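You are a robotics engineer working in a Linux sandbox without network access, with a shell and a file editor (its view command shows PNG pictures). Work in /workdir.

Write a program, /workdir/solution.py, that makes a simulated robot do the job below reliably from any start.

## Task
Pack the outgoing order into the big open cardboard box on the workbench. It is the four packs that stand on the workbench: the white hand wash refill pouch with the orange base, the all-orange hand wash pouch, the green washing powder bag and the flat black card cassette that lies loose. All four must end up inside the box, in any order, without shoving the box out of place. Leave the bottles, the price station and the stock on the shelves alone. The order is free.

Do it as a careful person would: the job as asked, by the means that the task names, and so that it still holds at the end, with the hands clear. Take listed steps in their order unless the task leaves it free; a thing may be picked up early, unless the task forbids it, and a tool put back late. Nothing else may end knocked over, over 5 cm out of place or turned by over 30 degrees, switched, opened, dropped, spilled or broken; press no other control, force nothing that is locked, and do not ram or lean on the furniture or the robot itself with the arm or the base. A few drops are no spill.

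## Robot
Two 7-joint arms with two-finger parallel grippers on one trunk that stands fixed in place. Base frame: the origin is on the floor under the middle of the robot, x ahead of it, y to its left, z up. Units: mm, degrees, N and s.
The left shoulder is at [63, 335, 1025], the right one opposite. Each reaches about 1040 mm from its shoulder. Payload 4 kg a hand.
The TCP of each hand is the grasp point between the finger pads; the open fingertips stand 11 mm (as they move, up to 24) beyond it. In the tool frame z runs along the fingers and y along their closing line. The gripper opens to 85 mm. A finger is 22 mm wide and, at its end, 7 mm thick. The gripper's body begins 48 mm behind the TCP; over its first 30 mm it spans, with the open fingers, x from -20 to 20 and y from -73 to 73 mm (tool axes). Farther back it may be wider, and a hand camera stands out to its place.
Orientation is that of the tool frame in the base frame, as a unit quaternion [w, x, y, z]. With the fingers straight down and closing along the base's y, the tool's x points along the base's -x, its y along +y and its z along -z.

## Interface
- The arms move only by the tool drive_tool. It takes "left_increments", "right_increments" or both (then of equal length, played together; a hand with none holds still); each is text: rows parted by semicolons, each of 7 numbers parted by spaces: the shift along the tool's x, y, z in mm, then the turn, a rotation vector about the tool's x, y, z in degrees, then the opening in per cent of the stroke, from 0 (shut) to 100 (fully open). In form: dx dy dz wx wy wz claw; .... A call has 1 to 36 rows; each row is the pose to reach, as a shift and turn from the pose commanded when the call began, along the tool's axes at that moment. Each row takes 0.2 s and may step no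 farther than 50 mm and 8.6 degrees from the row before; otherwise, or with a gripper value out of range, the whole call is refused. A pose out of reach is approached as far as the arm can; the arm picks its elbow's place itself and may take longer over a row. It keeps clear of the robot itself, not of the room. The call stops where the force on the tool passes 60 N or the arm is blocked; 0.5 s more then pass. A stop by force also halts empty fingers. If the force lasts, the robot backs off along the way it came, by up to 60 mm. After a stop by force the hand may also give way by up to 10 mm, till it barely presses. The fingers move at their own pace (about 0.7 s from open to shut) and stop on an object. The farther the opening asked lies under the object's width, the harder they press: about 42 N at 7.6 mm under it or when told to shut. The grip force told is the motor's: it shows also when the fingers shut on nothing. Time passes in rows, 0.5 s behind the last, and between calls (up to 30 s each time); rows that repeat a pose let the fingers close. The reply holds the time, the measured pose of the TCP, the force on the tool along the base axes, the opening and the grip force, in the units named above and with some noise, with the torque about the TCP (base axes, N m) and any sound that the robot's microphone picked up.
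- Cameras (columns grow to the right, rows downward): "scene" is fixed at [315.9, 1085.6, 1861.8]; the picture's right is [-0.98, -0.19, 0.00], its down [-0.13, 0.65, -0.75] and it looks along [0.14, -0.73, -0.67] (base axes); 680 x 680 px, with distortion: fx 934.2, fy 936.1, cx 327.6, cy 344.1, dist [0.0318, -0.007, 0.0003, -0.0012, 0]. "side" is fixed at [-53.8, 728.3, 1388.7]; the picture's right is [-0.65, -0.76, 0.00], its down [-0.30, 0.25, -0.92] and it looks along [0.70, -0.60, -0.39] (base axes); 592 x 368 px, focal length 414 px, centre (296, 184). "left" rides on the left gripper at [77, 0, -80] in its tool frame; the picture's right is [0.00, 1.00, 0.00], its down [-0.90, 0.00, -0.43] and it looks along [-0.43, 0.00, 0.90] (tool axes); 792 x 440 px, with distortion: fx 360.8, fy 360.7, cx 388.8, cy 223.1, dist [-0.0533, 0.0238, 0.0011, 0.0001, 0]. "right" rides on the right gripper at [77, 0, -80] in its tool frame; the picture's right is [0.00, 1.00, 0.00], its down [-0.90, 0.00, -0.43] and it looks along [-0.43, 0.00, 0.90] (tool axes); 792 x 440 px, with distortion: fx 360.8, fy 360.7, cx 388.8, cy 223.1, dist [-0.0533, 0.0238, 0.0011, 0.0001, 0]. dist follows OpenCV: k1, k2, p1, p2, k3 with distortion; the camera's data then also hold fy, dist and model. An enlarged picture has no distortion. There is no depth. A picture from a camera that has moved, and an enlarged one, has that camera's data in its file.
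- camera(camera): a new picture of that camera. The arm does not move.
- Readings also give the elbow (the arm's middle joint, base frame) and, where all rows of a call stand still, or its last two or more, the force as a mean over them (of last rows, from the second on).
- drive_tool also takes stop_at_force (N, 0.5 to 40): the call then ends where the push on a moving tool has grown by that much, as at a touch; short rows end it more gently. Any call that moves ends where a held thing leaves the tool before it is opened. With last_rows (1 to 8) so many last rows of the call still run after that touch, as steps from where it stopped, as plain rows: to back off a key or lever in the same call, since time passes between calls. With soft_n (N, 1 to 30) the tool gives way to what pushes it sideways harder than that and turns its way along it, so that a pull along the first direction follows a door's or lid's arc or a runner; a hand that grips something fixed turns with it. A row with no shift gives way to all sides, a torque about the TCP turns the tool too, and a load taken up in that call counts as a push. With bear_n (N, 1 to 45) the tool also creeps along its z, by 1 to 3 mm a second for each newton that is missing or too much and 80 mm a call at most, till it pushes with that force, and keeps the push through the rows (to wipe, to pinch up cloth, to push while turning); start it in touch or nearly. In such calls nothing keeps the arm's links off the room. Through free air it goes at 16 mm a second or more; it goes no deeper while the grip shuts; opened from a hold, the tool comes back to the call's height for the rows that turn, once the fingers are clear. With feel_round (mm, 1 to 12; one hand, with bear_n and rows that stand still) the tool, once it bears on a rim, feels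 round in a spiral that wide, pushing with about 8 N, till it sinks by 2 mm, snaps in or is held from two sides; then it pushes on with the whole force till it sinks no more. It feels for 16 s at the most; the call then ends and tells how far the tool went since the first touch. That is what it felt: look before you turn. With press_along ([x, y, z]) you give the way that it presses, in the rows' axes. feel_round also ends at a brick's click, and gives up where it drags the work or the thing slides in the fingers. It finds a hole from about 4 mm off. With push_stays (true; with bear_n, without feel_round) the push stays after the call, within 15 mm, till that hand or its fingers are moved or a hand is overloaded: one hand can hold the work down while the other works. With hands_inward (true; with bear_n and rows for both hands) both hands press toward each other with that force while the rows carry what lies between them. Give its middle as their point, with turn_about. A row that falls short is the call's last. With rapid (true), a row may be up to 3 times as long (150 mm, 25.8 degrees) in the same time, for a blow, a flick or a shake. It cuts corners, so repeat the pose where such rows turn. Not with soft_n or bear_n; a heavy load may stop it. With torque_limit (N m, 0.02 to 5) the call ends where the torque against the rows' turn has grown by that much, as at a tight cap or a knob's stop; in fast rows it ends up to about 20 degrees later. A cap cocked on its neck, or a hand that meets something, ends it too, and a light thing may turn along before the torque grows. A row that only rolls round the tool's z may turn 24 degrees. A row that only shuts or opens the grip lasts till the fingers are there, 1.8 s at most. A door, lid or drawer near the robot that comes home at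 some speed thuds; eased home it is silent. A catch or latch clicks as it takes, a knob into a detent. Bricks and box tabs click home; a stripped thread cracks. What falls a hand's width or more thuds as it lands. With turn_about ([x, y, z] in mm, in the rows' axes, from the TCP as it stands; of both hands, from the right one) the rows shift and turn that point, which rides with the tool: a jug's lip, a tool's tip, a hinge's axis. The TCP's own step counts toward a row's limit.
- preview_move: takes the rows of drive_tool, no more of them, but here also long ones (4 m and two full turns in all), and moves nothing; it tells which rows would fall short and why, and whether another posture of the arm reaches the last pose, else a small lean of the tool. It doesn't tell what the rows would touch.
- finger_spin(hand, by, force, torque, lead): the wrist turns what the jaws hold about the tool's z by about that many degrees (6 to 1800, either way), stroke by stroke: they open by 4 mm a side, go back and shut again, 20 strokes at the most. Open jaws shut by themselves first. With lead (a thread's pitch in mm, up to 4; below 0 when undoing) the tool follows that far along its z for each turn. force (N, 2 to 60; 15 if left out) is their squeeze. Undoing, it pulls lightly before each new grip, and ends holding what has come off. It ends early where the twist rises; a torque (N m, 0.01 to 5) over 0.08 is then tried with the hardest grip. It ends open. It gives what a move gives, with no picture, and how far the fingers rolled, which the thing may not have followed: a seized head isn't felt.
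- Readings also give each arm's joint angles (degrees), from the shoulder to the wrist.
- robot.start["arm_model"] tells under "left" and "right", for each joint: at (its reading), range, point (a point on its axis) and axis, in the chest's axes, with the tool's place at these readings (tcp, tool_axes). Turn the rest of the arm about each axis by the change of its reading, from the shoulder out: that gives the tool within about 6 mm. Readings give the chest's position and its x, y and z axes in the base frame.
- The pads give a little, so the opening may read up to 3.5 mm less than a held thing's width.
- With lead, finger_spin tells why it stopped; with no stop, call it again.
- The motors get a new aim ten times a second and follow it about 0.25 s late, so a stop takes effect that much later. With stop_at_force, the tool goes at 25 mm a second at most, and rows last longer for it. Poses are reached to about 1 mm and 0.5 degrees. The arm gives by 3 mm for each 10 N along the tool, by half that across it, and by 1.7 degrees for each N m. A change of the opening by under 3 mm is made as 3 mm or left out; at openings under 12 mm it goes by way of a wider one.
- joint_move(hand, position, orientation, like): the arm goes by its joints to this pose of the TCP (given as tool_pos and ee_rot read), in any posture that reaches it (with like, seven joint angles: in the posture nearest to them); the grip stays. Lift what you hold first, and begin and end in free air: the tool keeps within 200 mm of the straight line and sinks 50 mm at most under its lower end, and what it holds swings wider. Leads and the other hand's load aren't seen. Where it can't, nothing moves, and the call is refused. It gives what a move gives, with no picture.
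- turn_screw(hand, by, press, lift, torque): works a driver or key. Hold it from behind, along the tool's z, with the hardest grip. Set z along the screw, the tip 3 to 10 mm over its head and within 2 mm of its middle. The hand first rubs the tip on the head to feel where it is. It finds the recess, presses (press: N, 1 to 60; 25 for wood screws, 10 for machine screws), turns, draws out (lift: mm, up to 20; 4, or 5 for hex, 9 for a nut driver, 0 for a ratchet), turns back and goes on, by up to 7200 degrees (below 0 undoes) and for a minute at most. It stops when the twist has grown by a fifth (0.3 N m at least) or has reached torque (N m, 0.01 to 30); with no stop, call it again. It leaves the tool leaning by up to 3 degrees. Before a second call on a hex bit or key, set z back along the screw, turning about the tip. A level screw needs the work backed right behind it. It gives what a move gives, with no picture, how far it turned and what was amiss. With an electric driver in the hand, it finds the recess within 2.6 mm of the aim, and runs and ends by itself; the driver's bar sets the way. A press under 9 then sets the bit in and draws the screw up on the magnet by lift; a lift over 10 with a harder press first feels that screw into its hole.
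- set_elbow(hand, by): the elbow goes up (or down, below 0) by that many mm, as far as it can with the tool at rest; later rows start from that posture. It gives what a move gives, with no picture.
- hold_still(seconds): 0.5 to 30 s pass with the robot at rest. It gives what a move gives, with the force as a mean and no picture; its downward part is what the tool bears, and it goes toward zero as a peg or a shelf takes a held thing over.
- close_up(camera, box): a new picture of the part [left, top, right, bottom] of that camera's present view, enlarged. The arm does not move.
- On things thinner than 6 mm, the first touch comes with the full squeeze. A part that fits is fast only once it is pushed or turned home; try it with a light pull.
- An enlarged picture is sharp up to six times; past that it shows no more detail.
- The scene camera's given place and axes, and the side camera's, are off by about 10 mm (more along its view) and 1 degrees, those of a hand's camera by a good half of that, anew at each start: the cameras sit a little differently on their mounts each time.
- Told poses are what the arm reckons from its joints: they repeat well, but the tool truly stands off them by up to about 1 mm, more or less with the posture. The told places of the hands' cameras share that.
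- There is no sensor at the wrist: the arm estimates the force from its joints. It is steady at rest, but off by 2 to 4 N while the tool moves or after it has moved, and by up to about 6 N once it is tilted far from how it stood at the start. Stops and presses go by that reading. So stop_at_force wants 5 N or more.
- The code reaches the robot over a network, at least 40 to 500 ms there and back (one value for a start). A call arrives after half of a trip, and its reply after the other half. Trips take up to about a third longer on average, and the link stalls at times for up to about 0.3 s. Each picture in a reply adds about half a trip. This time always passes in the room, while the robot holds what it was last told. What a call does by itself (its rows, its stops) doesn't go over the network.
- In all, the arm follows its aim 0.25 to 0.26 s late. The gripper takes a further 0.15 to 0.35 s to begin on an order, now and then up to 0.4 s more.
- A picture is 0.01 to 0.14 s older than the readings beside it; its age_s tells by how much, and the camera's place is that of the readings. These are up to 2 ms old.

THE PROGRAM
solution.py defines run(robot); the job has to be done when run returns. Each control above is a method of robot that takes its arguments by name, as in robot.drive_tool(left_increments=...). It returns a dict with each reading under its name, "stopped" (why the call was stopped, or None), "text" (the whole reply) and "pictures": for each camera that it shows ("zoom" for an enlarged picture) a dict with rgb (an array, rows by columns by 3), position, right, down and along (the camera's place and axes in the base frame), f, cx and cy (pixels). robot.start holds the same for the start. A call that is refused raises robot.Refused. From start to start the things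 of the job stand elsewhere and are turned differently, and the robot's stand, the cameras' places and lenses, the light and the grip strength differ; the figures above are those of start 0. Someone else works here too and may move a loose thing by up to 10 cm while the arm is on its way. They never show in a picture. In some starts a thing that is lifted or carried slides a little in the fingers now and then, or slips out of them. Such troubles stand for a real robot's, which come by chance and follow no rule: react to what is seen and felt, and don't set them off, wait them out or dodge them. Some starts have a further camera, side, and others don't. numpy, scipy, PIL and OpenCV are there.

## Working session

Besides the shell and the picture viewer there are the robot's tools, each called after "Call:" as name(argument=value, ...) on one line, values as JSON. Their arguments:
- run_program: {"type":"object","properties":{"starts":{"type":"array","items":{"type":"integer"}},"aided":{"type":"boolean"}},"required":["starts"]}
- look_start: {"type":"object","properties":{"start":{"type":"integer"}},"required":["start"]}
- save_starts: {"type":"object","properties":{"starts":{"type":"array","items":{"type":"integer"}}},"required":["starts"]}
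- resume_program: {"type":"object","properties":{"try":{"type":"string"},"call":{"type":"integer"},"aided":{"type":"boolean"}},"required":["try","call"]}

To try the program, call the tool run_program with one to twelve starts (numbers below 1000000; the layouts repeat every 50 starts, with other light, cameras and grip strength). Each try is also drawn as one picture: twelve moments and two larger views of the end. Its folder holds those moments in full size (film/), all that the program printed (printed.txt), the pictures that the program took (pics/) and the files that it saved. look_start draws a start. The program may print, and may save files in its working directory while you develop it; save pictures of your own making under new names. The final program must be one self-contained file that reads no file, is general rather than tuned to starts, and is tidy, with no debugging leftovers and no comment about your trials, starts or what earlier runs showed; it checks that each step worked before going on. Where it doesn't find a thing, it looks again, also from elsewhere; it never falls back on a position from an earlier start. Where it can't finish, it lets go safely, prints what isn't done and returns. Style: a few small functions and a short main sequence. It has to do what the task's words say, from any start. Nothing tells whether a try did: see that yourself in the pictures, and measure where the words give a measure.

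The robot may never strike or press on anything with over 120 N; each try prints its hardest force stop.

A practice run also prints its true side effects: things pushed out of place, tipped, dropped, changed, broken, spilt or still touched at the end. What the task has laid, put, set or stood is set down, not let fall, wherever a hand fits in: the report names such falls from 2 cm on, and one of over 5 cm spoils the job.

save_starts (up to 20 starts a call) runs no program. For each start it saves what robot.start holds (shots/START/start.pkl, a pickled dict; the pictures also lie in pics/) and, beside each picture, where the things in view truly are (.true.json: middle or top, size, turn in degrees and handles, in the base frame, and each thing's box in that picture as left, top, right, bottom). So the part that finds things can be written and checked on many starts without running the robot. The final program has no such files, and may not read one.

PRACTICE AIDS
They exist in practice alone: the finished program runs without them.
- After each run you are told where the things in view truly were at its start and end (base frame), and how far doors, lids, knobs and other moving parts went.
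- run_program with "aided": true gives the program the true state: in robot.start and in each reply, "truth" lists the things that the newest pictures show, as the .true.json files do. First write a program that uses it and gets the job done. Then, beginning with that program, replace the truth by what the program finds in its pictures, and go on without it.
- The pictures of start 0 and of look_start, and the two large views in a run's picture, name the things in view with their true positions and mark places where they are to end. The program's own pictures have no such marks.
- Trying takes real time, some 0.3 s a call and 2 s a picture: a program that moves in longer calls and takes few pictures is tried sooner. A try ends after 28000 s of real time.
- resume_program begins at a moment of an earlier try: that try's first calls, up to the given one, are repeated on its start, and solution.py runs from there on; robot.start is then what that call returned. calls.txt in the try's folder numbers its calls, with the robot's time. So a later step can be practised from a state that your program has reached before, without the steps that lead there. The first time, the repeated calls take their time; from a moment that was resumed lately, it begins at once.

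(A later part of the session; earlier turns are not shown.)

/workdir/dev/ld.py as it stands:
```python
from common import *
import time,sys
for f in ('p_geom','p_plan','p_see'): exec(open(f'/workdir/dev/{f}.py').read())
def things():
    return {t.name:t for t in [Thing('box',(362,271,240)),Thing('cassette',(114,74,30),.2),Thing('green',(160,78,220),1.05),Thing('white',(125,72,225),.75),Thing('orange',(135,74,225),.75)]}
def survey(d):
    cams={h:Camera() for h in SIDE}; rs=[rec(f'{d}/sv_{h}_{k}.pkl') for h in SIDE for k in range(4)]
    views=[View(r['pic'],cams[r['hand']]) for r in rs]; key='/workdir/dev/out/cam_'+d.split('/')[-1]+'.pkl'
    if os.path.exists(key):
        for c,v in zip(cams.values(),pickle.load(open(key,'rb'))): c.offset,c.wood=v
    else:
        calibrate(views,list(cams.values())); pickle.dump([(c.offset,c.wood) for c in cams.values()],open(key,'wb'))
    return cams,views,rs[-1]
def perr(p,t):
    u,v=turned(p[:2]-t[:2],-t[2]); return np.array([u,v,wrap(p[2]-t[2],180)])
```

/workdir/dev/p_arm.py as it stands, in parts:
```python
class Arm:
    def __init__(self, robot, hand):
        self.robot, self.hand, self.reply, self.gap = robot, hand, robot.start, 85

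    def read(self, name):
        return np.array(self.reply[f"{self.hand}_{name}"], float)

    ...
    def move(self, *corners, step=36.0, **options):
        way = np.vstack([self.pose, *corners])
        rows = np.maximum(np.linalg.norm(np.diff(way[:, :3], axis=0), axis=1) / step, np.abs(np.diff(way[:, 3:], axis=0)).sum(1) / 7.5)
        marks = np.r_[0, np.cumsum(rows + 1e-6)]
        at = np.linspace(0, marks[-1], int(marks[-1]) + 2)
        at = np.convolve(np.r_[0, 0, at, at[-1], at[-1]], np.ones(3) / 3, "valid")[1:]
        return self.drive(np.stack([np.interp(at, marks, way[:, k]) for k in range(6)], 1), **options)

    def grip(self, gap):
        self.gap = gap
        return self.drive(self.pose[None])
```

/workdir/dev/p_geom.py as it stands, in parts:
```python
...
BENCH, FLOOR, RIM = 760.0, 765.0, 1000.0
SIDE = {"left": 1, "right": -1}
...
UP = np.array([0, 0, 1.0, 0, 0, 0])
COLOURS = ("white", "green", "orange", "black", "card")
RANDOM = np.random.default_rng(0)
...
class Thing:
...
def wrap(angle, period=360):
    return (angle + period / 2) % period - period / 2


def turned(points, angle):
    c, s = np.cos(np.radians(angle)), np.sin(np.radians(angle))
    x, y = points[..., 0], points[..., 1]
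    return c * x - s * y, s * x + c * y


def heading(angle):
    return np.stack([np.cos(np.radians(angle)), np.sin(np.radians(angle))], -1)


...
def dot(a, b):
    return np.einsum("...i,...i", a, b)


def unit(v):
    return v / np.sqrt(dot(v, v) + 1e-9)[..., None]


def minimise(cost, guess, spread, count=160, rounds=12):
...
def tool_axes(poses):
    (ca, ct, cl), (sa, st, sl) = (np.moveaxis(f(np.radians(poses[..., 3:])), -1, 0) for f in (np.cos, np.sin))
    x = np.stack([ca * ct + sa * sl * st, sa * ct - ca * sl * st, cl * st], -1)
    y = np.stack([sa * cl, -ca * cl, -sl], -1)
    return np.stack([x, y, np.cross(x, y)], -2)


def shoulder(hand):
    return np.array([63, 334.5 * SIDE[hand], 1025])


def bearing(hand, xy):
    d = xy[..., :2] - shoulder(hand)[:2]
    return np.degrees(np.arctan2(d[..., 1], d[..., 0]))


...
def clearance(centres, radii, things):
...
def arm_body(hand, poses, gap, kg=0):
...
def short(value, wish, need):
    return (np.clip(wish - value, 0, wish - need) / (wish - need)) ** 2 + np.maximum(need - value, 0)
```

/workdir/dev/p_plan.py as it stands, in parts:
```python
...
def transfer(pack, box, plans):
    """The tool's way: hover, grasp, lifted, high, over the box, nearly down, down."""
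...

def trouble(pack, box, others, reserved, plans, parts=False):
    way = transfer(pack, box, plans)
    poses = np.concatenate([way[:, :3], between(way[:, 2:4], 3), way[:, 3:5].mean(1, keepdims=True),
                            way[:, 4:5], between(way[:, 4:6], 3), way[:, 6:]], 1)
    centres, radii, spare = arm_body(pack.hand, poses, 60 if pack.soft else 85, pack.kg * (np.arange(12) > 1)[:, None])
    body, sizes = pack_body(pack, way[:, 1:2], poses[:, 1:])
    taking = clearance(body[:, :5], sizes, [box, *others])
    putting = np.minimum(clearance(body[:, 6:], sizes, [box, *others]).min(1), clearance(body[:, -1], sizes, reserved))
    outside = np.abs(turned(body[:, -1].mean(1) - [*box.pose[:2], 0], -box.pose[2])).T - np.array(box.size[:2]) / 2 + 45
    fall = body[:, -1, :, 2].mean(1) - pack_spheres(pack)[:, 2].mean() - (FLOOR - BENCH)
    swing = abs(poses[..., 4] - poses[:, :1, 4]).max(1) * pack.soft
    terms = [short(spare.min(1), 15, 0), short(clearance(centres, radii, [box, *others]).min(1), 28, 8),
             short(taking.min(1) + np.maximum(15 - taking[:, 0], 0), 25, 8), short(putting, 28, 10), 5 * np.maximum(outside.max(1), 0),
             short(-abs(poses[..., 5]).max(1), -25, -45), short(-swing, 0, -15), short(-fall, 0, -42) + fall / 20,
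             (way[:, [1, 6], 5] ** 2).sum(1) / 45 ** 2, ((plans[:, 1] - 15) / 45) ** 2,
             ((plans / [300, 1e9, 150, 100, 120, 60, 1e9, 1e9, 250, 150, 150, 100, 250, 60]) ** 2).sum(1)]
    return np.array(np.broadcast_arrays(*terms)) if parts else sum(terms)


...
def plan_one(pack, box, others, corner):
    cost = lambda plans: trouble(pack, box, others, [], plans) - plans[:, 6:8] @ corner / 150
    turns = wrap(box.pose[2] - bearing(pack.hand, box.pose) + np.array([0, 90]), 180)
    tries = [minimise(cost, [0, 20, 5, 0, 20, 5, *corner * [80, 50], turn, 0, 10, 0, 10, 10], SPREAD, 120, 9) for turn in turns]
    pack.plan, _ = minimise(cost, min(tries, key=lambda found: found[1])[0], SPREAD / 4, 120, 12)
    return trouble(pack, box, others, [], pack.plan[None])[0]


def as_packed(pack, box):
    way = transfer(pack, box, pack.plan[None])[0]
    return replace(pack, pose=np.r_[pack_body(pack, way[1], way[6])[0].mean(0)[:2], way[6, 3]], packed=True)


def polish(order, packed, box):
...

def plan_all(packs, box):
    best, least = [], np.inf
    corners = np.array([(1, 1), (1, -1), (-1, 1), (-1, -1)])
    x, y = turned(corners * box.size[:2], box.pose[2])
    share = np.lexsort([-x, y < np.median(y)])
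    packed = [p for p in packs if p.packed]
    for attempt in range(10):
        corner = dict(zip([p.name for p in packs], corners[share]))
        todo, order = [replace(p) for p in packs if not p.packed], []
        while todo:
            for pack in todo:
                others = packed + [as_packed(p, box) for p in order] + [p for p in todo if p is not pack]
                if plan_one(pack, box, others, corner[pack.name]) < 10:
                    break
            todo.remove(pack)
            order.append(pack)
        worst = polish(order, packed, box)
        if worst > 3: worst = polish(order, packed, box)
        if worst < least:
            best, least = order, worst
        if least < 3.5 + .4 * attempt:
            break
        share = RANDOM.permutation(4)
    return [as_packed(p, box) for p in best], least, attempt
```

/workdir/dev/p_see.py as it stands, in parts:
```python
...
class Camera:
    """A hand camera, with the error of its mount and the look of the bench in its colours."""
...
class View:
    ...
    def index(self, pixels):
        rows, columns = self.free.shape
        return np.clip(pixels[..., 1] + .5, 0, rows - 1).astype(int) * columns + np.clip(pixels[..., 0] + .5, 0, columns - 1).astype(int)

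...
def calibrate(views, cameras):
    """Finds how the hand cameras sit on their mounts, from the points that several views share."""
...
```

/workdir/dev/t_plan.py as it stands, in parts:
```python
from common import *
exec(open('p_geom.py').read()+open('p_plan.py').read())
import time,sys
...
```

```bash
cd /workdir/dev; export OMP_NUM_THREADS=1; cp p_plan.py old_plan.py; python - <<'E'
s=open('p_plan.py').read()
s=s[:s.index("def plan_all")]+'''def draft(todo, packed, box, shuffle):
    """Gives each pack a corner of the box, and an order in which none is in another's way."""
    corners = np.array([(1, 1), (1, -1), (-1, 1), (-1, -1)])
    x, y = turned(corners * box.size[:2], box.pose[2])
    corners = corners[RANDOM.permutation(4) if shuffle else np.lexsort([-x, y < np.median(y)])]
    for pack in packed:
        corners = np.delete(corners, np.argmax(corners @ turned(pack.pose[:2] - box.pose[:2], -box.pose[2])), 0)
    todo = sorted(todo, key=lambda pack: (pack.soft, pack.hand, -pack.pose[0]))
    corner, order = dict(zip(todo, corners)), []
    while todo:
        for pack in todo:
            others = packed + [as_packed(p, box) for p in order] + [p for p in todo if p is not pack]
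            if plan_one(pack, box, others, corner[pack]) < 10:
                break
        todo.remove(pack)
        order.append(pack)
    return order


def schedule(todo, packed, box):
    """The packs in the order to take them, each with its plan."""
    best, least = todo, np.inf
    for attempt in range(10):
        order = [replace(pack) for pack in todo]
        if attempt or any(pack.plan is None for pack in order):
            order = draft(order, packed, box, attempt > 0)
        worst = polish(order, packed, box)
        if worst > 3:
            worst = polish(order, packed, box)
        if worst < least:
            best, least = order, worst
        if least < 3.5 + .4 * attempt:
            break
    return best, least


def viewpoint(hand, target, eye, things):
    """A pose that brings the hand's camera close to the eye point, looking at the target."""
    def cost(poses):
        centres, radii, spare = arm_body(hand, poses, 85)
        axes = tool_axes(poses)
        camera = poses[:, :3] + CAMERA_PLACE @ axes
        aim = unit(target - camera) - CAMERA_AIM @ axes
        return (short(spare, 20, 5) + short(clearance(centres, radii, things), 60, 40) + dot(camera - eye, camera - eye) / 50 ** 2
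                + dot(aim, aim) / .15 ** 2 + ((poses[:, 3] - bearing(hand, poses)) / 40) ** 2 + (poses[:, 5] / 25) ** 2)

    out = bearing(hand, target)
    return minimise(cost, [*eye[:2] - 50 * heading(out), eye[2] - 100, out, 30, 0], [60, 60, 40, 20, 15, 15], rounds=16)[0]
'''
s=s.replace("def trouble(pack, box, others, reserved, plans, parts=False):","def troubles(pack, box, others, reserved, plans):")
s=s.replace("    return np.array(np.broadcast_arrays(*terms)) if parts else sum(terms)","    return terms\n\n\ndef trouble(*job):\n    return sum(troubles(*job))")
open('p_plan.py','w').write(s)
s=open('p_geom.py').read()
s=s.replace('COLOURS =','CAMERA_PLACE, CAMERA_AIM = np.array([77, 0, -80]), np.array([-.34, 0, .94])\nCOLOURS =')
open('p_geom.py','w').write(s)
s=open('p_arm.py').read()
s=s.replace("""        self.robot, self.hand, self.reply, self.gap = robot, hand, robot.start, 85
""","""        self.robot, self.hand, self.reply, self.gap = robot, hand, robot.start, 85
        self.camera = Camera()
        self.mirror = np.array([1, SIDE[hand], 1, SIDE[hand], 1, SIDE[hand]])
""")
s+='''
    def look(self):
        return View(self.robot.camera(camera=self.hand)["pictures"][self.hand], self.camera)

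    def load(self):
        self.reply = self.robot.hold_still(seconds=.6)
        return -self.read("force")[2]

    def holds(self, pack):
        low, high = (.6, 15) if pack.soft else (pack.size[1] - 6, pack.size[1] + 4)
        return low < self.read("width") < high

    def rise(self):
        pose = self.pose
        if pose[2] < CLEAR:
            self.move(pose + (CLEAR - pose[2]) * UP)
'''
open('p_arm.py','w').write(s)
E
cat > p_main.py <<'E'


CLEAR = 1090
SURVEY = np.array([(500, 300, 1270, -80, 20, 28), (560, 170, 1340, -20, 45, 0), (690, 360, 1270, 0, 38, 0), (500, 450, 1320, 10, 38, 0)])
SEEN, SURE = .55, 1.0


class Job:
    def __init__(self, robot):
        self.arms = {hand: Arm(robot, hand) for hand in SIDE}
        self.box = Thing("box", (362, 271, 240))
        self.packs = [Thing("cassette", (114, 74, 30), .2), Thing("green", (160, 78, 220), 1.05),
                      Thing("orange", (135, 74, 225), .75), Thing("white", (125, 72, 225), .75)]
        self.busy = None

    def known(self, but=None):
        return [thing for thing in (self.box, *self.packs) if thing.pose is not None and thing is not but]

    def use(self, hand):
        """Sends the other arm home, so that only one is over the bench."""
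        if self.busy and self.busy.hand != hand:
            self.busy.rise()
            self.busy.move(SURVEY[-1] * self.busy.mirror)
        self.busy = self.arms.get(hand)
        return self.busy

    def tour(self, jitter):
        views = []
        for hand in sorted(SIDE, key=lambda hand: self.arms[hand] is not self.busy):
            arm = self.use(hand)
            arm.rise()
            for pose in SURVEY:
                arm.move(pose * arm.mirror + jitter * RANDOM.uniform(-1, 1, 6) * [40, 50, 20, 20, 6, 12])
                views.append(arm.look())
        return views

    def find(self, views):
        """Places the box and the packs that are not in it; the surest match claims its spot first."""
        pose, score = locate(self.box, views, self.box, [], (400, -350), (1000, 350))
        self.box.pose = pose if score > .75 else self.box.pose
        missing = [pack for pack in self.packs if not pack.packed]
        for pack in missing:
            pack.pose = None
        fits = {}
        while missing and self.box.pose is not None:
            for pack in missing:
                if pack not in fits or any(np.linalg.norm(fits[pack][0][:2] - p.pose[:2]) < 110 for p in self.known() if p.kg):
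                    fits[pack] = locate(pack, views, self.box, self.known(), (330, -720), (1000, 720))
            pack = max(missing, key=lambda pack: fits[pack][1])
            pack.pose = fits[pack][0] if fits[pack][1] > SEEN else None
            missing.remove(pack)

    def spot(self, arm, pack):
        """Looks at a pack from where the hand is; tells how far it is from where it was thought, or None."""
        pose, score = locate(pack, [arm.look()], self.box, self.known(pack), pack.pose[:2] - 115, pack.pose[:2] + 120)
        if score < (SURE if pack.soft else 2 * SURE):
            return None
        shift = np.linalg.norm([*pose[:2] - pack.pose[:2], 2 * wrap(pose[2] - pack.pose[2], 180)])
        pack.pose = pose
        return shift

    def inspect(self, arm, pack):
        """Finds a pack from close by; a pouch shows its top edge best from the side."""
        top = np.r_[pack.pose[:2], BENCH + pack.size[2]]
        face = heading(pack.pose[2] + 90)
        face *= np.sign(face @ (shoulder(arm.hand) - top)[:2])
        for aside, above in ((110, 210), (-110, 210), (170, 330)) if pack.soft else ((0, 420), (90, 420), (-90, 420)):
            arm.move(viewpoint(arm.hand, top - [0, 0, 30], top + np.r_[aside * face, above], self.known()))
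            shift = self.spot(arm, pack)
            if shift is not None:
                return shift
        return None

    def take(self, arm, pack):
        shift = self.inspect(arm, pack)
        if shift is None:
            pack.pose = None
        if shift is None or shift > 20:
            return False
        hover, grasp = self.way(pack)[:2]
        arm.gap = 60 if pack.soft else 85
        arm.move(hover + max(CLEAR - 40 - hover[2], 0) * UP, hover)
        if not pack.soft:
            for height in (75, 26):
                arm.move(self.way(pack)[1] + height * UP, step=12, stop_at_force=10)
                shift = self.spot(arm, pack)
                if shift is None or shift > 12:
                    return False
            grasp = self.way(pack)[1]
            arm.move(grasp + 24 * UP)
        arm.move(grasp, step=6, stop_at_force=9)
        if arm.pose[2] > grasp[2] + 4:
            return False
        arm.grip(0)
        return arm.holds(pack)

    def way(self, pack):
        return transfer(pack, self.box, pack.plan[None])[0]

    def lower(self, arm, pack, way):
        """Goes down the way until something bears the pack; tells whether that can be the floor."""
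        hanging = arm.load()
        for _ in range(8):
            left = way[way[:, 2] < arm.pose[2] - 1]
            if not len(left) or arm.move(*left, step=8, stop_at_force=6) or hanging - arm.load() > 4 or not arm.holds(pack):
                break
        return arm.pose[2] < way[-1, 2] + (52 if pack.soft else 25)

    def let_go(self, arm, pack):
        """Opens and draws the fingers off. Film may cling to a pad: pushing past it and rocking strips it off."""
        here = arm.pose
        arm.grip(45 if pack.soft else 85)
        for attempt in range(10 * pack.soft):
            arm.move(here - (28 if attempt else 12) * UP, step=6, stop_at_force=12)
            if attempt % 2:
                rocks = here + RANDOM.uniform(-1, 1, (30, 6)) * [0, 0, 0, 12, 20, 0]
                centres, radii, spare = arm_body(arm.hand, rocks, 45)
                for pose in rocks[(spare > 0) & (clearance(centres, radii, self.known(pack)) > 5)][:3]:
                    arm.move(pose, stop_at_force=12)
            arm.move(here - 4 * UP)
            resting = arm.load()
            drawn = arm.move(here + 40 * UP, step=6, stop_at_force=6)
            load = arm.load()
            if drawn and (load < 4.5 or load - resting < 3):
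                return True
        return not pack.soft

    def carry(self, arm, pack):
        _, grasp, lifted, high, over, near, down = self.way(pack)
        if arm.move(lifted, high, step=25) and arm.move(over, step=25) and arm.holds(pack):
            if self.lower(arm, pack, np.array([near, down - 8 * UP])):
                if not self.let_go(arm, pack):
                    raise Stuck(f"the {pack.name} pack clings to a finger")
                arm.move(*[pose for pose in (near, over) if pose[2] > arm.pose[2]])
                pack.pose, pack.packed = as_packed(pack, self.box).pose, True
                return
            if arm.holds(pack) and arm.move(over, step=25) and arm.move(high, step=25):
                self.lower(arm, pack, np.array([lifted, grasp - 8 * UP]))
                self.let_go(arm, pack)
        pack.pose = None

    def review(self, arm):
        """Looks into the box from two sides, to learn where it and the packs in it stand now."""
        middle, views = np.r_[self.box.pose[:2], RIM - 60], []
        for aside in (70 * SIDE[arm.hand], -70 * SIDE[arm.hand]):
            arm.move(viewpoint(arm.hand, middle, middle + [-20, aside, 420], self.known()))
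            views.append(arm.look())
        for thing in self.known():
            if thing.packed or thing is self.box:
                pose, score = locate(thing, views, self.box, [], thing.pose[:2] - 60, thing.pose[:2] + 65)
                if score > SURE:
                    thing.pose = pose

    def work(self, start):
        views = [View(start["pictures"][hand], arm.camera) for hand, arm in self.arms.items()] + self.tour(0)
        calibrate(views, [arm.camera for arm in self.arms.values()])
        self.find(views)
        searches = 0
        for _ in range(16):
            if len(self.known()) < 5 and searches < 4:
                searches += 1
                self.find(self.tour(1))
            packed = [pack for pack in self.packs if pack.packed]
            todo = [pack for pack in self.known() if pack.kg and not pack.packed]
            if not todo:
                if len(packed) == 4 or searches == 4:
                    return
                continue
            order, _ = schedule(todo, packed, self.box)
            self.packs = order + [pack for pack in self.packs if pack not in todo]
            pack = order[0]
            arm = self.use(pack.hand)
            if self.take(arm, pack):
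                self.carry(arm, pack)
            arm.grip(60 if pack.soft else 85)
            arm.rise()
            arm.grip(85)
            if pack.packed:
                self.review(arm)


class Stuck(Exception):
    pass


def run(robot):
    job = Job(robot)
    try:
        job.work(robot.start)
        job.use(None)
    except (Stuck, robot.Refused) as reason:
        print("Stopped:", reason)
    for pack in job.packs:
        if not pack.packed:
            print(f"Not done: the {pack.name} pack is not in the box.")
E
cat > devlog.py <<'E'


import pickle, time, builtins, traceback
np.set_printoptions(precision=1, suppress=True, linewidth=200)
NAMES={'cassette':'card cassette','white':'hand wash refill pouch','orange':'sandal hand wash pouch','green':'washing powder bag','box':'open cardboard box'}
TRUTH={}; STATE={'n':0,'tag':'','t':0}
def log(*a):
    with open('log.txt','a') as f: builtins.print(*a,file=f)
def print(*a): log('PRINT',*a); builtins.print(*a)
def _look(self):
    r=self.robot.camera(camera=self.hand)
    for t in r.get('truth') or []: TRUTH[t['name']]=t
    p=dict(r['pictures'][self.hand]); p['rgb']=cv2.imencode('.png',p['rgb'])[1]; STATE['n']+=1
    import sys; tag=sys._getframe(1).f_code.co_name
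    pickle.dump({'pic':p,'pose':self.pose,'hand':self.hand,'gap':self.gap,'truth':dict(TRUTH),'cam':(self.camera.offset,self.camera.wood),
                 'things':[(t.name,t.pose,t.packed) for t in (STATE['job'].box,*STATE['job'].packs)]},open(f"v{STATE['n']:03d}_{tag}.pkl",'wb'))
    return View(r['pictures'][self.hand],self.camera)
Arm.look=_look
_locate=locate
def locate(thing,views,*a,**k):
    p,s=_locate(thing,views,*a,**k); t=TRUTH.get(NAMES[thing.name]); e=''
    if t: e=f"err {np.array([*turned(p[:2]-t['centre'][:2],-p[2]),wrap(p[2]-t.get('yaw',np.nan),180)])} z{t['centre'][2]:.0f}"
    log(f"  loc v{STATE['n']} {thing.name}{' IN' if thing.packed else ''} n={len(views)} {p} s={s:.2f} was {thing.pose} {e}"); return p,s
locate=locate
_drive=Arm.drive
def _d(self,poses,**o):
    ok=_drive(self,poses,**o); import sys; f=sys._getframe(2).f_code.co_name
    err=self.pose-poses[-1]
    if f in('take','carry','lower','let_go') or not ok or np.abs(err).max()>4:
        log(f"    {f} t={self.reply['time_s']:.0f} {self.hand[0]} {self.pose} err={err[:3]}{'' if np.abs(err[3:]).max()<2 else err[3:]} F={self.read('force')} w={self.read('width')} {'' if ok else 'STOP '+self.reply['stopped'][11:70]}")
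    return ok
Arm.drive=_d
_schedule=schedule
def schedule(*a):
    t=time.process_time(); o,c=_schedule(*a); log(f'PLAN {c:.1f} {time.process_time()-t:.0f}s',[p.name for p in o],o[0].plan.round()); return o,c
for _n in ('take','carry','let_go','lower','tour'):
    def _w(f,n):
        def g(self,*a,**k):
            r=f(self,*a,**k)
            if n!='tour': log(f'{n.upper()} {a[1].name} -> {r if n!="carry" else a[1].packed}')
            else: log('TOUR')
            return r
        return g
    setattr(Job,_n,_w(getattr(Job,_n),_n))
_init=Job.__init__
def _i(self,robot):
    _init(self,robot); STATE['job']=self
    for t in robot.start.get('truth') or []: TRUTH[t['name']]=t
    pickle.dump({h:robot.start['pictures'][h]|{'rgb':cv2.imencode('.png',robot.start['pictures'][h]['rgb'])[1]} for h in SIDE},open('v000_start.pkl','wb'))
Job.__init__=_i
_run=run
def run(robot):
    try: _run(robot)
    except Exception: log('CRASH',traceback.format_exc())
    log('END',[(p.name,p.pose) for p in STATE['job'].known()])
E
cat > build.sh <<'E'
cd /workdir/dev; cat p_geom.py p_see.py p_plan.py p_arm.py p_main.py $1 > ../solution.py; python -c "import ast;ast.parse(open('/workdir/solution.py').read())"; wc -l ../solution.py
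E
sh build.sh devlog.py; python - <<'E'
from ld import *
exec(open('p_arm.py').read()); exec(open('p_main.py').read())
print(arm_body('left',SURVEY.astype(float),85)[2])
for s in (0,8,24,35):
    d,T=load(s); th=things()
    for n,t in th.items(): t.pose=np.r_[T[NAMES[n]]['centre'][:2],T[NAMES[n]]['yaw']]
    b=th['box']; m=np.r_[b.pose[:2],940]
    for h in SIDE:
      for a in(70,-70):
        p=viewpoint(h,m,m+[-20,a,420],list(th.values())); print(s,h,m,p,p[:3]+CAMERA_PLACE@tool_axes(p),arm_body(h,p[None],85)[2])
    g=th['green']; top=np.r_[g.pose[:2],980]; f=heading(g.pose[2]+90)
    for a in(110,-110):
        e=top+np.r_[a*f,210]; p=viewpoint('left',top-[0,0,30],e,list(th.values())); print('  g',e,p,p[:3]+CAMERA_PLACE@tool_axes(p),arm_body('left',p[None],85)[2])
    t0=time.time(); o,c=schedule([t for t in th.values() if t.kg],[],b); print([p.name for p in o],c,time.time()-t0)
E
```

```text
784 ../solution.py
[66.2 97.7 75.1 80.8]
0 left [716.  21. 940.] [ 657.7   91.5 1253.1  -24.4   27.1   -6.3] [ 691.6   88.9 1358.8] [19.9]
0 left [716.  21. 940.] [ 642.     4.3 1232.8  -27.6   27.2    8.3] [ 663.1  -24.1 1338.1] [17.1]
0 right [716.  21. 940.] [ 640.    32.6 1228.6   29.4   29.2   -7.9] [ 657.3   59.3 1335. ] [16.5]
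0 right [716.  21. 940.] [ 656.1  -52.7 1249.    27.6   28.5    5.9] [ 687.4  -48.7 1355.5] [19.5]
  g [ 517.7  542.3 1190. ] [ 513.1  503.9 1084.5   11.1   37.6  -13. ] [ 520.2  530.6 1192. ] [68.9]
  g [ 704.3  425.7 1190. ] [ 626.3  445.9 1113.8    3.2   -0.2   11.3] [ 704.3  434.6 1192.1] [27.7]
['cassette', 'green', 'white', 'orange'] 0.5416205378048629 2.2404770851135254
8 left [869.  80. 940.] [ 783.   148.5 1223.5  -17.7   37.2   -6.6] [ 799.2  156.5 1333. ] [16.7]
8 left [869.  80. 940.] [ 771.8   63.4 1211.3  -16.9   37.8    7.7] [ 778.8   46.  1320.7] [14.9]
8 right [869.  80. 940.] [ 764.3   72.8 1195.9   26.6   43.6   -7.6] [ 758.3   86.2 1305.9] [12.6]
8 right [869.  80. 940.] [ 778.    -4.3 1213.2   27.6   42.2    5.9] [ 786.2  -12.9 1323.6] [15.4]
  g [ 748.   501.2 1190. ] [ 654.5  471.3 1104.6   14.2    1.8   -2.8] [ 725.6  493.5 1186.8] [18.6]
  g [ 544.   418.8 1190. ] [ 542.5  426.9 1079.3   13.7   44.2    2.8] [ 543.3  421.6 1190.2] [24.]
['cassette', 'green', 'white', 'orange'] 3.3040338659492163 2.8446648120880127
24 left [912.  29. 940.] [ 815.2  103.1 1212.3  -19.9   41.9   -6.3] [ 823.   113.4 1322.5] [15.]
24 left [912.  29. 940.] [ 804.5   22.5 1198.9  -19.9   42.9    8. ] [ 801.1    7.3 1308.9] [13.2]
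24 right [912.  29. 940.] [ 800.4   27.7 1193.4   23.6   44.9   -7.7] [ 792.8   40.5 1303.4] [12.6]
24 right [912.  29. 940.] [ 813.3  -51.  1209.    23.9   43.8    5.9] [ 818.2  -61.4 1319.4] [14.2]
  g [ 779.6  520.7 1190. ] [ 694.5  470.  1098.9   16.     7.2  -10.6] [ 753.8  504.  1186.4] [18.2]
  g [ 632.4  357.3 1190. ] [ 618.   385.  1082.7   14.5   40.3   10.5] [ 629.8  367.2 1191.6] [57.1]
['cassette', 'green', 'white', 'orange'] 6.278844428472233 25.81789493560791
35 left [857.  99. 940.] [ 773.5  165.4 1227.2  -16.6   35.7   -6.8] [ 792.3  173.3 1336.3] [17.1]
35 left [857.  99. 940.] [ 763.    78.8 1215.6  -16.8   36.3    8. ] [ 772.7   59.9 1324.6] [15.4]
35 right [857.  99. 940.] [ 752.6   89.5 1196.1   28.6   43.3   -7.6] [ 746.5  103.  1306.2] [12.8]
35 right [857.  99. 940.] [ 767.5   13.4 1214.2   29.3   42.1    5.5] [ 775.7    5.8 1324.6] [15.8]
  g [ 839.5  408.7 1190. ] [ 805.8  444.8 1089.3   17.1   32.9   16. ] [ 835.   422.4 1194. ] [50.7]
  g [ 896.5  621.3 1190. ] [ 812.5  549.7 1074.3   12.3   28.3  -15.9] [ 835.3  584.7 1177.2] [16.3]
['cassette', 'green', 'white', 'orange'] 4.188061126079376 8.58570384979248
```

```bash
cd /workdir/dev; cat build.sh; wc -l p_*.py devlog.py; cat p_geom.py p_see.py
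```

```text
cd /workdir/dev; cat p_geom.py p_see.py p_plan.py p_arm.py p_main.py $1 > ../solution.py; python -c "import ast;ast.parse(open('/workdir/solution.py').read())"; wc -l ../solution.py
   56 p_arm.py
  173 p_geom.py
  195 p_main.py
  137 p_plan.py
  168 p_see.py
   55 devlog.py
  784 total
from dataclasses import dataclass, replace
from functools import cached_property

import cv2
import numpy as np
from scipy.optimize import least_squares
from scipy.spatial.transform import Rotation

BENCH, FLOOR, RIM = 760.0, 765.0, 1000.0
SIDE = {"left": 1, "right": -1}
UPPER_ARM, FOREARM, WRIST = 420.8, 314.4, 309.5
FLIP = Rotation.from_euler("x", 180, degrees=True)
UP = np.array([0, 0, 1.0, 0, 0, 0])
CAMERA_PLACE, CAMERA_AIM = np.array([77, 0, -80]), np.array([-.34, 0, .94])
COLOURS = ("white", "green", "orange", "black", "card")
RANDOM = np.random.default_rng(0)


@dataclass(eq=False)
class Thing:
    name: str
    size: tuple
    kg: float = 0
    pose: np.ndarray = None
    plan: np.ndarray = None
    packed: bool = False

    @property
    def soft(self):
        return self.size[2] > 100

    @property
    def hand(self):
        return "left" if self.pose[1] > 0 else "right"


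def wrap(angle, period=360):
    return (angle + period / 2) % period - period / 2


def turned(points, angle):
    c, s = np.cos(np.radians(angle)), np.sin(np.radians(angle))
    x, y = points[..., 0], points[..., 1]
    return c * x - s * y, s * x + c * y


def heading(angle):
    return np.stack([np.cos(np.radians(angle)), np.sin(np.radians(angle))], -1)


def placed(points, poses):
    x, y = turned(points, poses[..., 2:])
    return np.stack(np.broadcast_arrays(x + poses[..., :1], y + poses[..., 1:2], points[..., 2]), -1)


def dot(a, b):
    return np.einsum("...i,...i", a, b)


def unit(v):
    return v / np.sqrt(dot(v, v) + 1e-9)[..., None]


def minimise(cost, guess, spread, count=160, rounds=12):
    mean, spread = np.array(guess, float), np.array(spread, float)
    best, least = mean, np.inf
    for _ in range(rounds):
        trials = np.vstack([best, mean + spread * RANDOM.standard_normal((count, len(mean)))])
        costs = cost(trials)
        elite = trials[np.argsort(costs)[:count // 8]]
        best, least = elite[0], costs.min()
        mean, spread = elite.mean(0), .35 * spread + .7 * elite.std(0)
    return best, least


def attitude(poses):
    return Rotation.from_euler("ZXY", poses[..., [3, 5, 4]] * [1, 1, -1], degrees=True) * FLIP


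def tool_axes(poses):
    (ca, ct, cl), (sa, st, sl) = (np.moveaxis(f(np.radians(poses[..., 3:])), -1, 0) for f in (np.cos, np.sin))
    x = np.stack([ca * ct + sa * sl * st, sa * ct - ca * sl * st, cl * st], -1)
    y = np.stack([sa * cl, -ca * cl, -sl], -1)
    return np.stack([x, y, np.cross(x, y)], -2)


def shoulder(hand):
    return np.array([63, 334.5 * SIDE[hand], 1025])


def bearing(hand, xy):
    d = xy[..., :2] - shoulder(hand)[:2]
    return np.degrees(np.arctan2(d[..., 1], d[..., 0]))


def hand_spheres(gap):
    tip = 24 - 13 * (gap / 85) ** 3
    finger = [(7, gap / 2 + 4, tip - 4, 5), (-7, gap / 2 + 4, tip - 4, 5), (0, gap / 2 + 3, tip - 24, 11),
              (0, gap / 2 + 14, tip - 52, 17), (0, 29 + .32 * gap, tip - 71, 18), (0, 44 + .14 * gap, tip - 90, 20),
              (58, 27, -158, 28)]
    body = [(0, 0, -70, 22), (0, 0, -130, 45), (0, 0, -185, 40), (0, 0, -235, 40), (0, 0, -295, 48),
            (-43, 0, -102, 24), (81, 0, -102, 26)]
    return np.array(finger + [(x, -y, z, r) for x, y, z, r in finger] + body)


def pack_spheres(pack):
    w, t, h = pack.size
    if not pack.soft:
        return np.array([(x * (w / 2 - 12), y * (t / 2 - 12), BENCH + h / 2, h / 2) for x in (-1, 0, 1) for y in (-1, 1)])
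    return np.array([(x * (w / 2 - 48), 0, BENCH + z, t / 2) for x in (-1, 1) for z in (t / 2, 85)]
                    + [(x * (w / 2 - 20), 0, BENCH + 12, 12) for x in (-1, 1)]
                    + [(x * (w / 2 - 10), 0, BENCH + h - z, 12) for x in (-1, 1) for z in (10, 65, 130)])


def solids(thing):
    x, y, yaw = thing.pose
    w, t, h = thing.size
    if thing.name == "box":
        return [(x, y, yaw, w / 2 + 8, t / 2 + 8, RIM, 8), (x, y, yaw, w / 2 + 21, t / 2 + 21, RIM - 70, 21)]
    if thing.soft:
        return [(x, y, yaw, w / 2 - 22, t / 2 - 11, BENCH + .6 * h, 999), (x, y, yaw, w / 2 - 8, 3, FLOOR + h, 999)]
    return [(x, y, yaw, w / 2 - 6, t / 2 - 6, FLOOR + h, 999)]


def clearance(centres, radii, things):
    least = np.full(centres.shape[:-1], 999.0)
    for x, y, yaw, half_x, half_y, top, wall in (block for thing in things for block in solids(thing)):
        u, v = turned(centres - [x, y, 0], -yaw)
        u, v, above = abs(u) - half_x, abs(v) - half_y, centres[..., 2] - top
        beside = np.where((u > 0) & (v > 0), np.sqrt(u * u + v * v), np.maximum(u, v))
        beside = np.maximum(beside, -beside - wall)
        corner = np.sqrt(beside * beside + above * above)
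        least = np.minimum(least, np.where((beside > 0) & (above > 0), corner, np.maximum(beside, above)))
    return (least - radii).min(-1)


def arm_body(hand, poses, gap, kg=0):
    axes = tool_axes(poses)
    x, z = axes[..., 0, :], axes[..., 2, :]
    reach = poses[..., :3] - WRIST * z - shoulder(hand)
    span = np.sqrt(dot(reach, reach))
    out = unit(reach)
    across = unit(np.cross([0, 0, 1], out))
    along = np.minimum((UPPER_ARM ** 2 - FOREARM ** 2 + span ** 2) / (2 * span), UPPER_ARM)[..., None]
    elbow = out * along + np.cross(out, across) * np.sqrt(UPPER_ARM ** 2 - along ** 2)
    fore = unit(reach - elbow)
    moment = np.linalg.norm((1.98 * elbow + 1.94 * reach + (1.05 + kg) * (reach + WRIST * z))[..., :2], axis=-1) * 9.81e-3
    bend = np.degrees(np.arccos(np.clip(dot(fore, z), -1, 1)))
    twist = np.degrees(np.arctan2(dot(z, across), dot(z, np.cross(across, fore))))
    roll = np.degrees(np.arctan2(dot(np.cross(fore, x), z), dot(fore, x)))
    spare = np.min([731 - span, span - 300, 2 * (115 - bend), 2 * (bend - 8), 125 - abs(twist), 160 - abs(roll),
                    10 * (33.7 - moment)], 0)
    spheres = hand_spheres(gap)
    forearm = (shoulder(hand) + reach)[..., None, :] - fore[..., None, :] * [[70], [150]]
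    centres = np.concatenate([poses[..., None, :3] + spheres[:, :3] @ axes, forearm], -2)
    return centres, np.append(spheres[:, 3], [45, 45]), spare


def sway(pack, poses):
    """Where a pouch hangs, from the tool point: its top bends round the fingertips as the hand leans."""
    return heading(poses[..., 3] + 90) * poses[..., 5:] * .45 * pack.soft


def pack_body(pack, grasps, poses):
    spheres = pack_spheres(pack)
    keep = [1, 1, 1, 1, 0, 0] if pack.soft else 1
    start, end = (p[..., :3] + np.insert(sway(pack, p), 2, 0, -1) for p in (grasps, poses))
    held = (placed(spheres, pack.pose) - start[..., None, :]) @ tool_axes(grasps * keep).swapaxes(-1, -2)
    return end[..., None, :] + held @ tool_axes(poses * keep), spheres[:, 3]


def short(value, wish, need):
    return (np.clip(wish - value, 0, wish - need) / (wish - need)) ** 2 + np.maximum(need - value, 0)


def ramp(value, none, full):
    return np.clip((value - none) / (full - none), 0, 1)


class Camera:
    """A hand camera, with the error of its mount and the look of the bench in its colours."""

    def __init__(self):
        self.offset, self.wood = np.zeros(6), np.zeros(3)


class View:
    def __init__(self, picture, camera):
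        self.camera = camera
        self.position = np.array(picture["position"])
        self.axes = np.array([picture[k] for k in ("right", "down", "along")])
        self.lens = np.array([[picture["f"], 0, picture["cx"]], [0, picture["fy"], picture["cy"]], [0, 0, 1]])
        self.rgb = cv2.undistort(picture["rgb"], self.lens, np.array(picture["dist"]))
        v, u = np.indices(self.rgb.shape[:2])
        x, y = (u - picture["cx"]) / picture["f"], (v - picture["cy"]) / picture["fy"] - .2
        fingers = (y > 0) & (abs(x) > .31 + .3 * y) & (abs(x) < .47 + 1.25 * y)
        self.free = cv2.erode(np.uint8(self.rgb.any(2) & ~fingers), np.ones((9, 9)), borderValue=0)
        r, g, b = cv2.split(np.log(cv2.GaussianBlur(np.float32(self.rgb), (0, 0), 1) + 6))
        self.tones = cv2.merge([r - b, g - (r + b) / 2, (r + g + b) / 3])

    def mount(self, offset):
        return self.position + offset[:3] @ self.axes, Rotation.from_rotvec(offset[3:], degrees=True).as_matrix().T @ self.axes

    def project(self, points):
        position, axes = self.mount(self.camera.offset)
        seen = np.float32(points - position) @ np.float32(self.lens @ axes).T
        return seen[..., :2] / np.maximum(seen[..., 2:], 1)

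    def index(self, pixels):
        rows, columns = self.free.shape
        return np.clip(pixels[..., 1] + .5, 0, rows - 1).astype(int) * columns + np.clip(pixels[..., 0] + .5, 0, columns - 1).astype(int)

    def shows(self, thing, box):
        """The pixels in which a thing can appear: those in the box's mouth if it is packed, else the others."""
        if thing is box:
            return self.free.ravel()
        position, axes = self.mount(self.camera.offset)
        v, u = np.indices(self.free.shape)
        rays = np.dstack([u, v, np.ones_like(u)]) @ np.linalg.inv(self.lens).T @ axes
        depth = (position[2] - RIM) / np.maximum(-rays[..., 2:], 1e-3)
        x, y = turned(position[:2] + depth * rays[..., :2] - box.pose[:2], -box.pose[2])
        mouth = (abs(x) < box.size[0] / 2) & (abs(y) < box.size[1] / 2) & (position[2] > RIM)
        return (self.free * (mouth == thing.packed)).ravel()

    @cached_property
    def evidence(self):
        """Pixel by pixel, blurred and sharp: the colours that the packs have, then the edges by their direction."""
        warm, green, light = np.moveaxis(self.tones - self.camera.wood, -1, 0)
        cool = ramp(warm, -.08, -.18) * ramp(warm, -.7, -.5)
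        colours = {"white": cool * ramp(green, .02, -.01) * ramp(light, -1.2, -.7),
                   "green": cool * ramp(green, .01, .04),
                   "orange": ramp(warm, .2, .5),
                   "black": ramp(warm, -.05, -.2) * ramp(light - cv2.GaussianBlur(light, (0, 0), 12), 0, -.2),
                   "card": ramp(warm, -.2, -.08) * ramp(warm, .7, .4)}
        dx, dy = (cv2.Sobel(self.tones * np.float32([1, 2, 1.5]), -1, *order) / 8 for order in ((1, 0), (0, 1)))
        power = cv2.GaussianBlur((dx * dx + dy * dy).sum(2), (0, 0), 5) + .02 ** 2
        edges = [(dy * dy - dx * dx).sum(2) / power, -2 * (dx * dy).sum(2) / power]
        maps = np.float32(np.dstack([colours[name] for name in COLOURS] + edges) * self.free[..., None])
        return [m.reshape(-1, maps.shape[2]) for m in (cv2.GaussianBlur(maps, (0, 0), 4), maps)]


def calibrate(views, cameras):
    """Finds how the hand cameras sit on their mounts, from the points that several views share."""
    sift, rays, marks = cv2.SIFT_create(2500, contrastThreshold=.02), [], []
    for view in views:
        points, described = sift.detectAndCompute(view.rgb, view.free)
        rays.append(unit(np.array([(*point.pt, 1) for point in points]) @ np.linalg.inv(view.lens).T))
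        marks.append(described)
    pairs = np.array([(i, j, *rays[i][best.queryIdx], *rays[j][best.trainIdx]) for j in range(len(views)) for i in range(j)
                      for best, second in cv2.BFMatcher().knnMatch(marks[i], marks[j], k=2) if best.distance < .75 * second.distance])

    def meet(offsets, pairs):
        mounts = [view.mount(offsets.reshape(-1, 6)[cameras.index(view.camera)]) for view in views]
        positions, axes = (np.array(part) for part in zip(*mounts))
        i, j = pairs[:, :2].T.astype(int)
        a, b = (pairs[:, None, 2:5] @ axes[i])[:, 0], (pairs[:, None, 5:] @ axes[j])[:, 0]
        base, normal = positions[j] - positions[i], np.cross(a, b)
        depths = np.array([dot(np.cross(base, ray), normal) / (dot(normal, normal) + 1e-9) for ray in (b, a)])
        usable = (depths.min(0) > 180) & (dot(normal, normal) > .01)
        return 360 * dot(base, unit(normal)) / (np.hypot(*depths) + 1e-9), positions[i, 2] + a[:, 2] * depths[0] - BENCH, usable

    spread = np.tile([5, 5, 5, .5, .5, .5], len(cameras))
    offsets, on_bench = 0 * spread, []
    miss, _, usable = meet(offsets, pairs)
    pairs = pairs[usable & (abs(miss) < 10)]

    def errors(offsets):
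        miss, height, _ = meet(offsets, pairs)
        return np.r_[miss, height[on_bench] / 5, offsets / spread]

    for scale in (3, 1, .5):
        offsets = least_squares(errors, offsets, loss="cauchy", f_scale=scale, x_scale=spread).x
        on_bench = abs(meet(offsets, pairs)[1]) < 10
    bench = np.mgrid[480:900:10, -450:450:10, BENCH:BENCH + 1].reshape(3, -1).T
    for camera, offset in zip(cameras, offsets.reshape(-1, 6)):
        camera.offset = offset
        spots = [(view, view.index(view.project(bench))) for view in views if view.camera is camera]
        tones = np.vstack([view.tones.reshape(-1, 3)[at[view.free.flat[at] > 0]] for view, at in spots])
        camera.wood = np.median(tones[tones[:, 2] > np.median(tones[:, 2])], 0)


def ring(half_x, half_y, z, steps):
    points = between(np.array([(half_x * x, half_y * y, z) for x, y in ((1, 1), (-1, 1), (-1, -1), (1, -1), (1, 1))]), steps)
    return np.vstack([points[-1], points])


def outline(thing):
    """Chains of points along a thing's edges, and spots on it by the colours that they may show."""
    w, t, h = thing.size
    top = FLOOR + h if thing.packed else BENCH + h
    if thing.name == "box":
        rims = [ring(w / 2 + out, t / 2 + out, RIM, 6) for out in (-1, 3, 7)]
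        return rims, {"card": rims[1][1::2]}
    if not thing.soft:
        return [ring(45.5, 25, top, 4)], {"black": ring(w / 2 - 6, t / 2 - 6, top, 2)[1:], "white": ring(33, 8, top, 2)[1:]}
    side = np.array([(w / 2 - inset, 0, top - down) for down, inset in ((0, 0), (20, 1), (40, 3), (60, 6), (85, 9), (110, 12))])
    seam, brand, middle = ([(x * (w / 2 - 9 - down / 10), 0, top - down) for x in (-1, -.33, .33, 1)] for down in (7, 35, 110))
    base = [(x, y * (t / 2 - 8), top - h + 20) for x in (-20, 20) for y in (-1, 1)]
    spots = {"green": {"green": seam + brand + base, "green white": middle},
             "orange": {"orange": middle + base, "orange white": seam + brand},
             "white": {"white": seam + brand, "white orange": middle, "orange": base}}[thing.name]
    return [np.linspace(side[0], side[0] * [-1, 1, 1], 13), side, side * [-1, 1, 1]], spots


def matcher(thing, views, box):
    """A function that tells how well the views agree with the thing standing at given poses."""
    chains, spots = outline(thing)
    points = np.vstack([*chains, *spots.values()])
    ends = np.cumsum([len(chain) for chain in chains])
    starts = np.setdiff1d(np.arange(ends[-1]), ends - 1)
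    wanted = np.float32([[name in colours for name in COLOURS] for colours in spots for _ in spots[colours]])
    groups = np.float32([[(colours == group) / len(spots[group]) for group in spots] for colours in spots for _ in spots[colours]])
    masks = [view.shows(thing, box) for view in views]

    def match(poses, sharp):
        world = placed(points, poses)
        edges, colours, edges_seen, colours_seen = 0, 0, .15 * len(views), .15 * len(views)
        for view, mask in zip(views, masks):
            pixels, maps = view.project(world), view.evidence[sharp]
            step = pixels[:, starts + 1] - pixels[:, starts]
            dx, dy = step[..., 0], step[..., 1]
            edge, spot = view.index(pixels[:, starts] + step / 2), view.index(pixels[:, ends[-1]:])
            along = (maps[edge, -2] * (dx * dx - dy * dy) + maps[edge, -1] * 2 * dx * dy) / (dx * dx + dy * dy + 4)
            edges, edges_seen = edges + (along * mask[edge]).mean(1), edges_seen + mask[edge].mean(1)
            colours, colours_seen = colours + dot(maps[spot, :-2], wanted) * mask[spot] @ groups, colours_seen + mask[spot] @ groups
        return (edges / edges_seen + .3) * (colours / colours_seen + .05).prod(1) ** (1 / len(spots))

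    return match


def locate(thing, views, box, others, low, high):
    """The pose between the corners low and high that fits the views best, and how well it does."""
    match = matcher(thing, views, box)
    poses = np.mgrid[low[0]:high[0]:12, low[1]:high[1]:12, 0:180:(12 if thing.kg else 6)].reshape(3, -1).T.astype(float)
    poses = poses[clearance(np.insert(poses[:, None, :2], 2, BENCH, -1), 0, others) > 20]
    scores = np.concatenate([match(part, 0) for part in np.array_split(poses, len(poses) // 4000 + 1)])
    for count, spread in ((500, 5), (250, 4), (100, 3), (40, 2), (20, 1.5), (10, 1), (5, .5)):
        trials = poses[np.argsort(-scores)[:count], None] + spread * np.insert(RANDOM.standard_normal((5000 // count, 3)), 0, 0, 0)
        scores = match(trials.reshape(-1, 3), 1).reshape(len(trials), -1)
        poses, scores = trials[np.arange(len(trials)), scores.argmax(1)], scores.max(1)
    return poses[scores.argmax()], scores.max()
```

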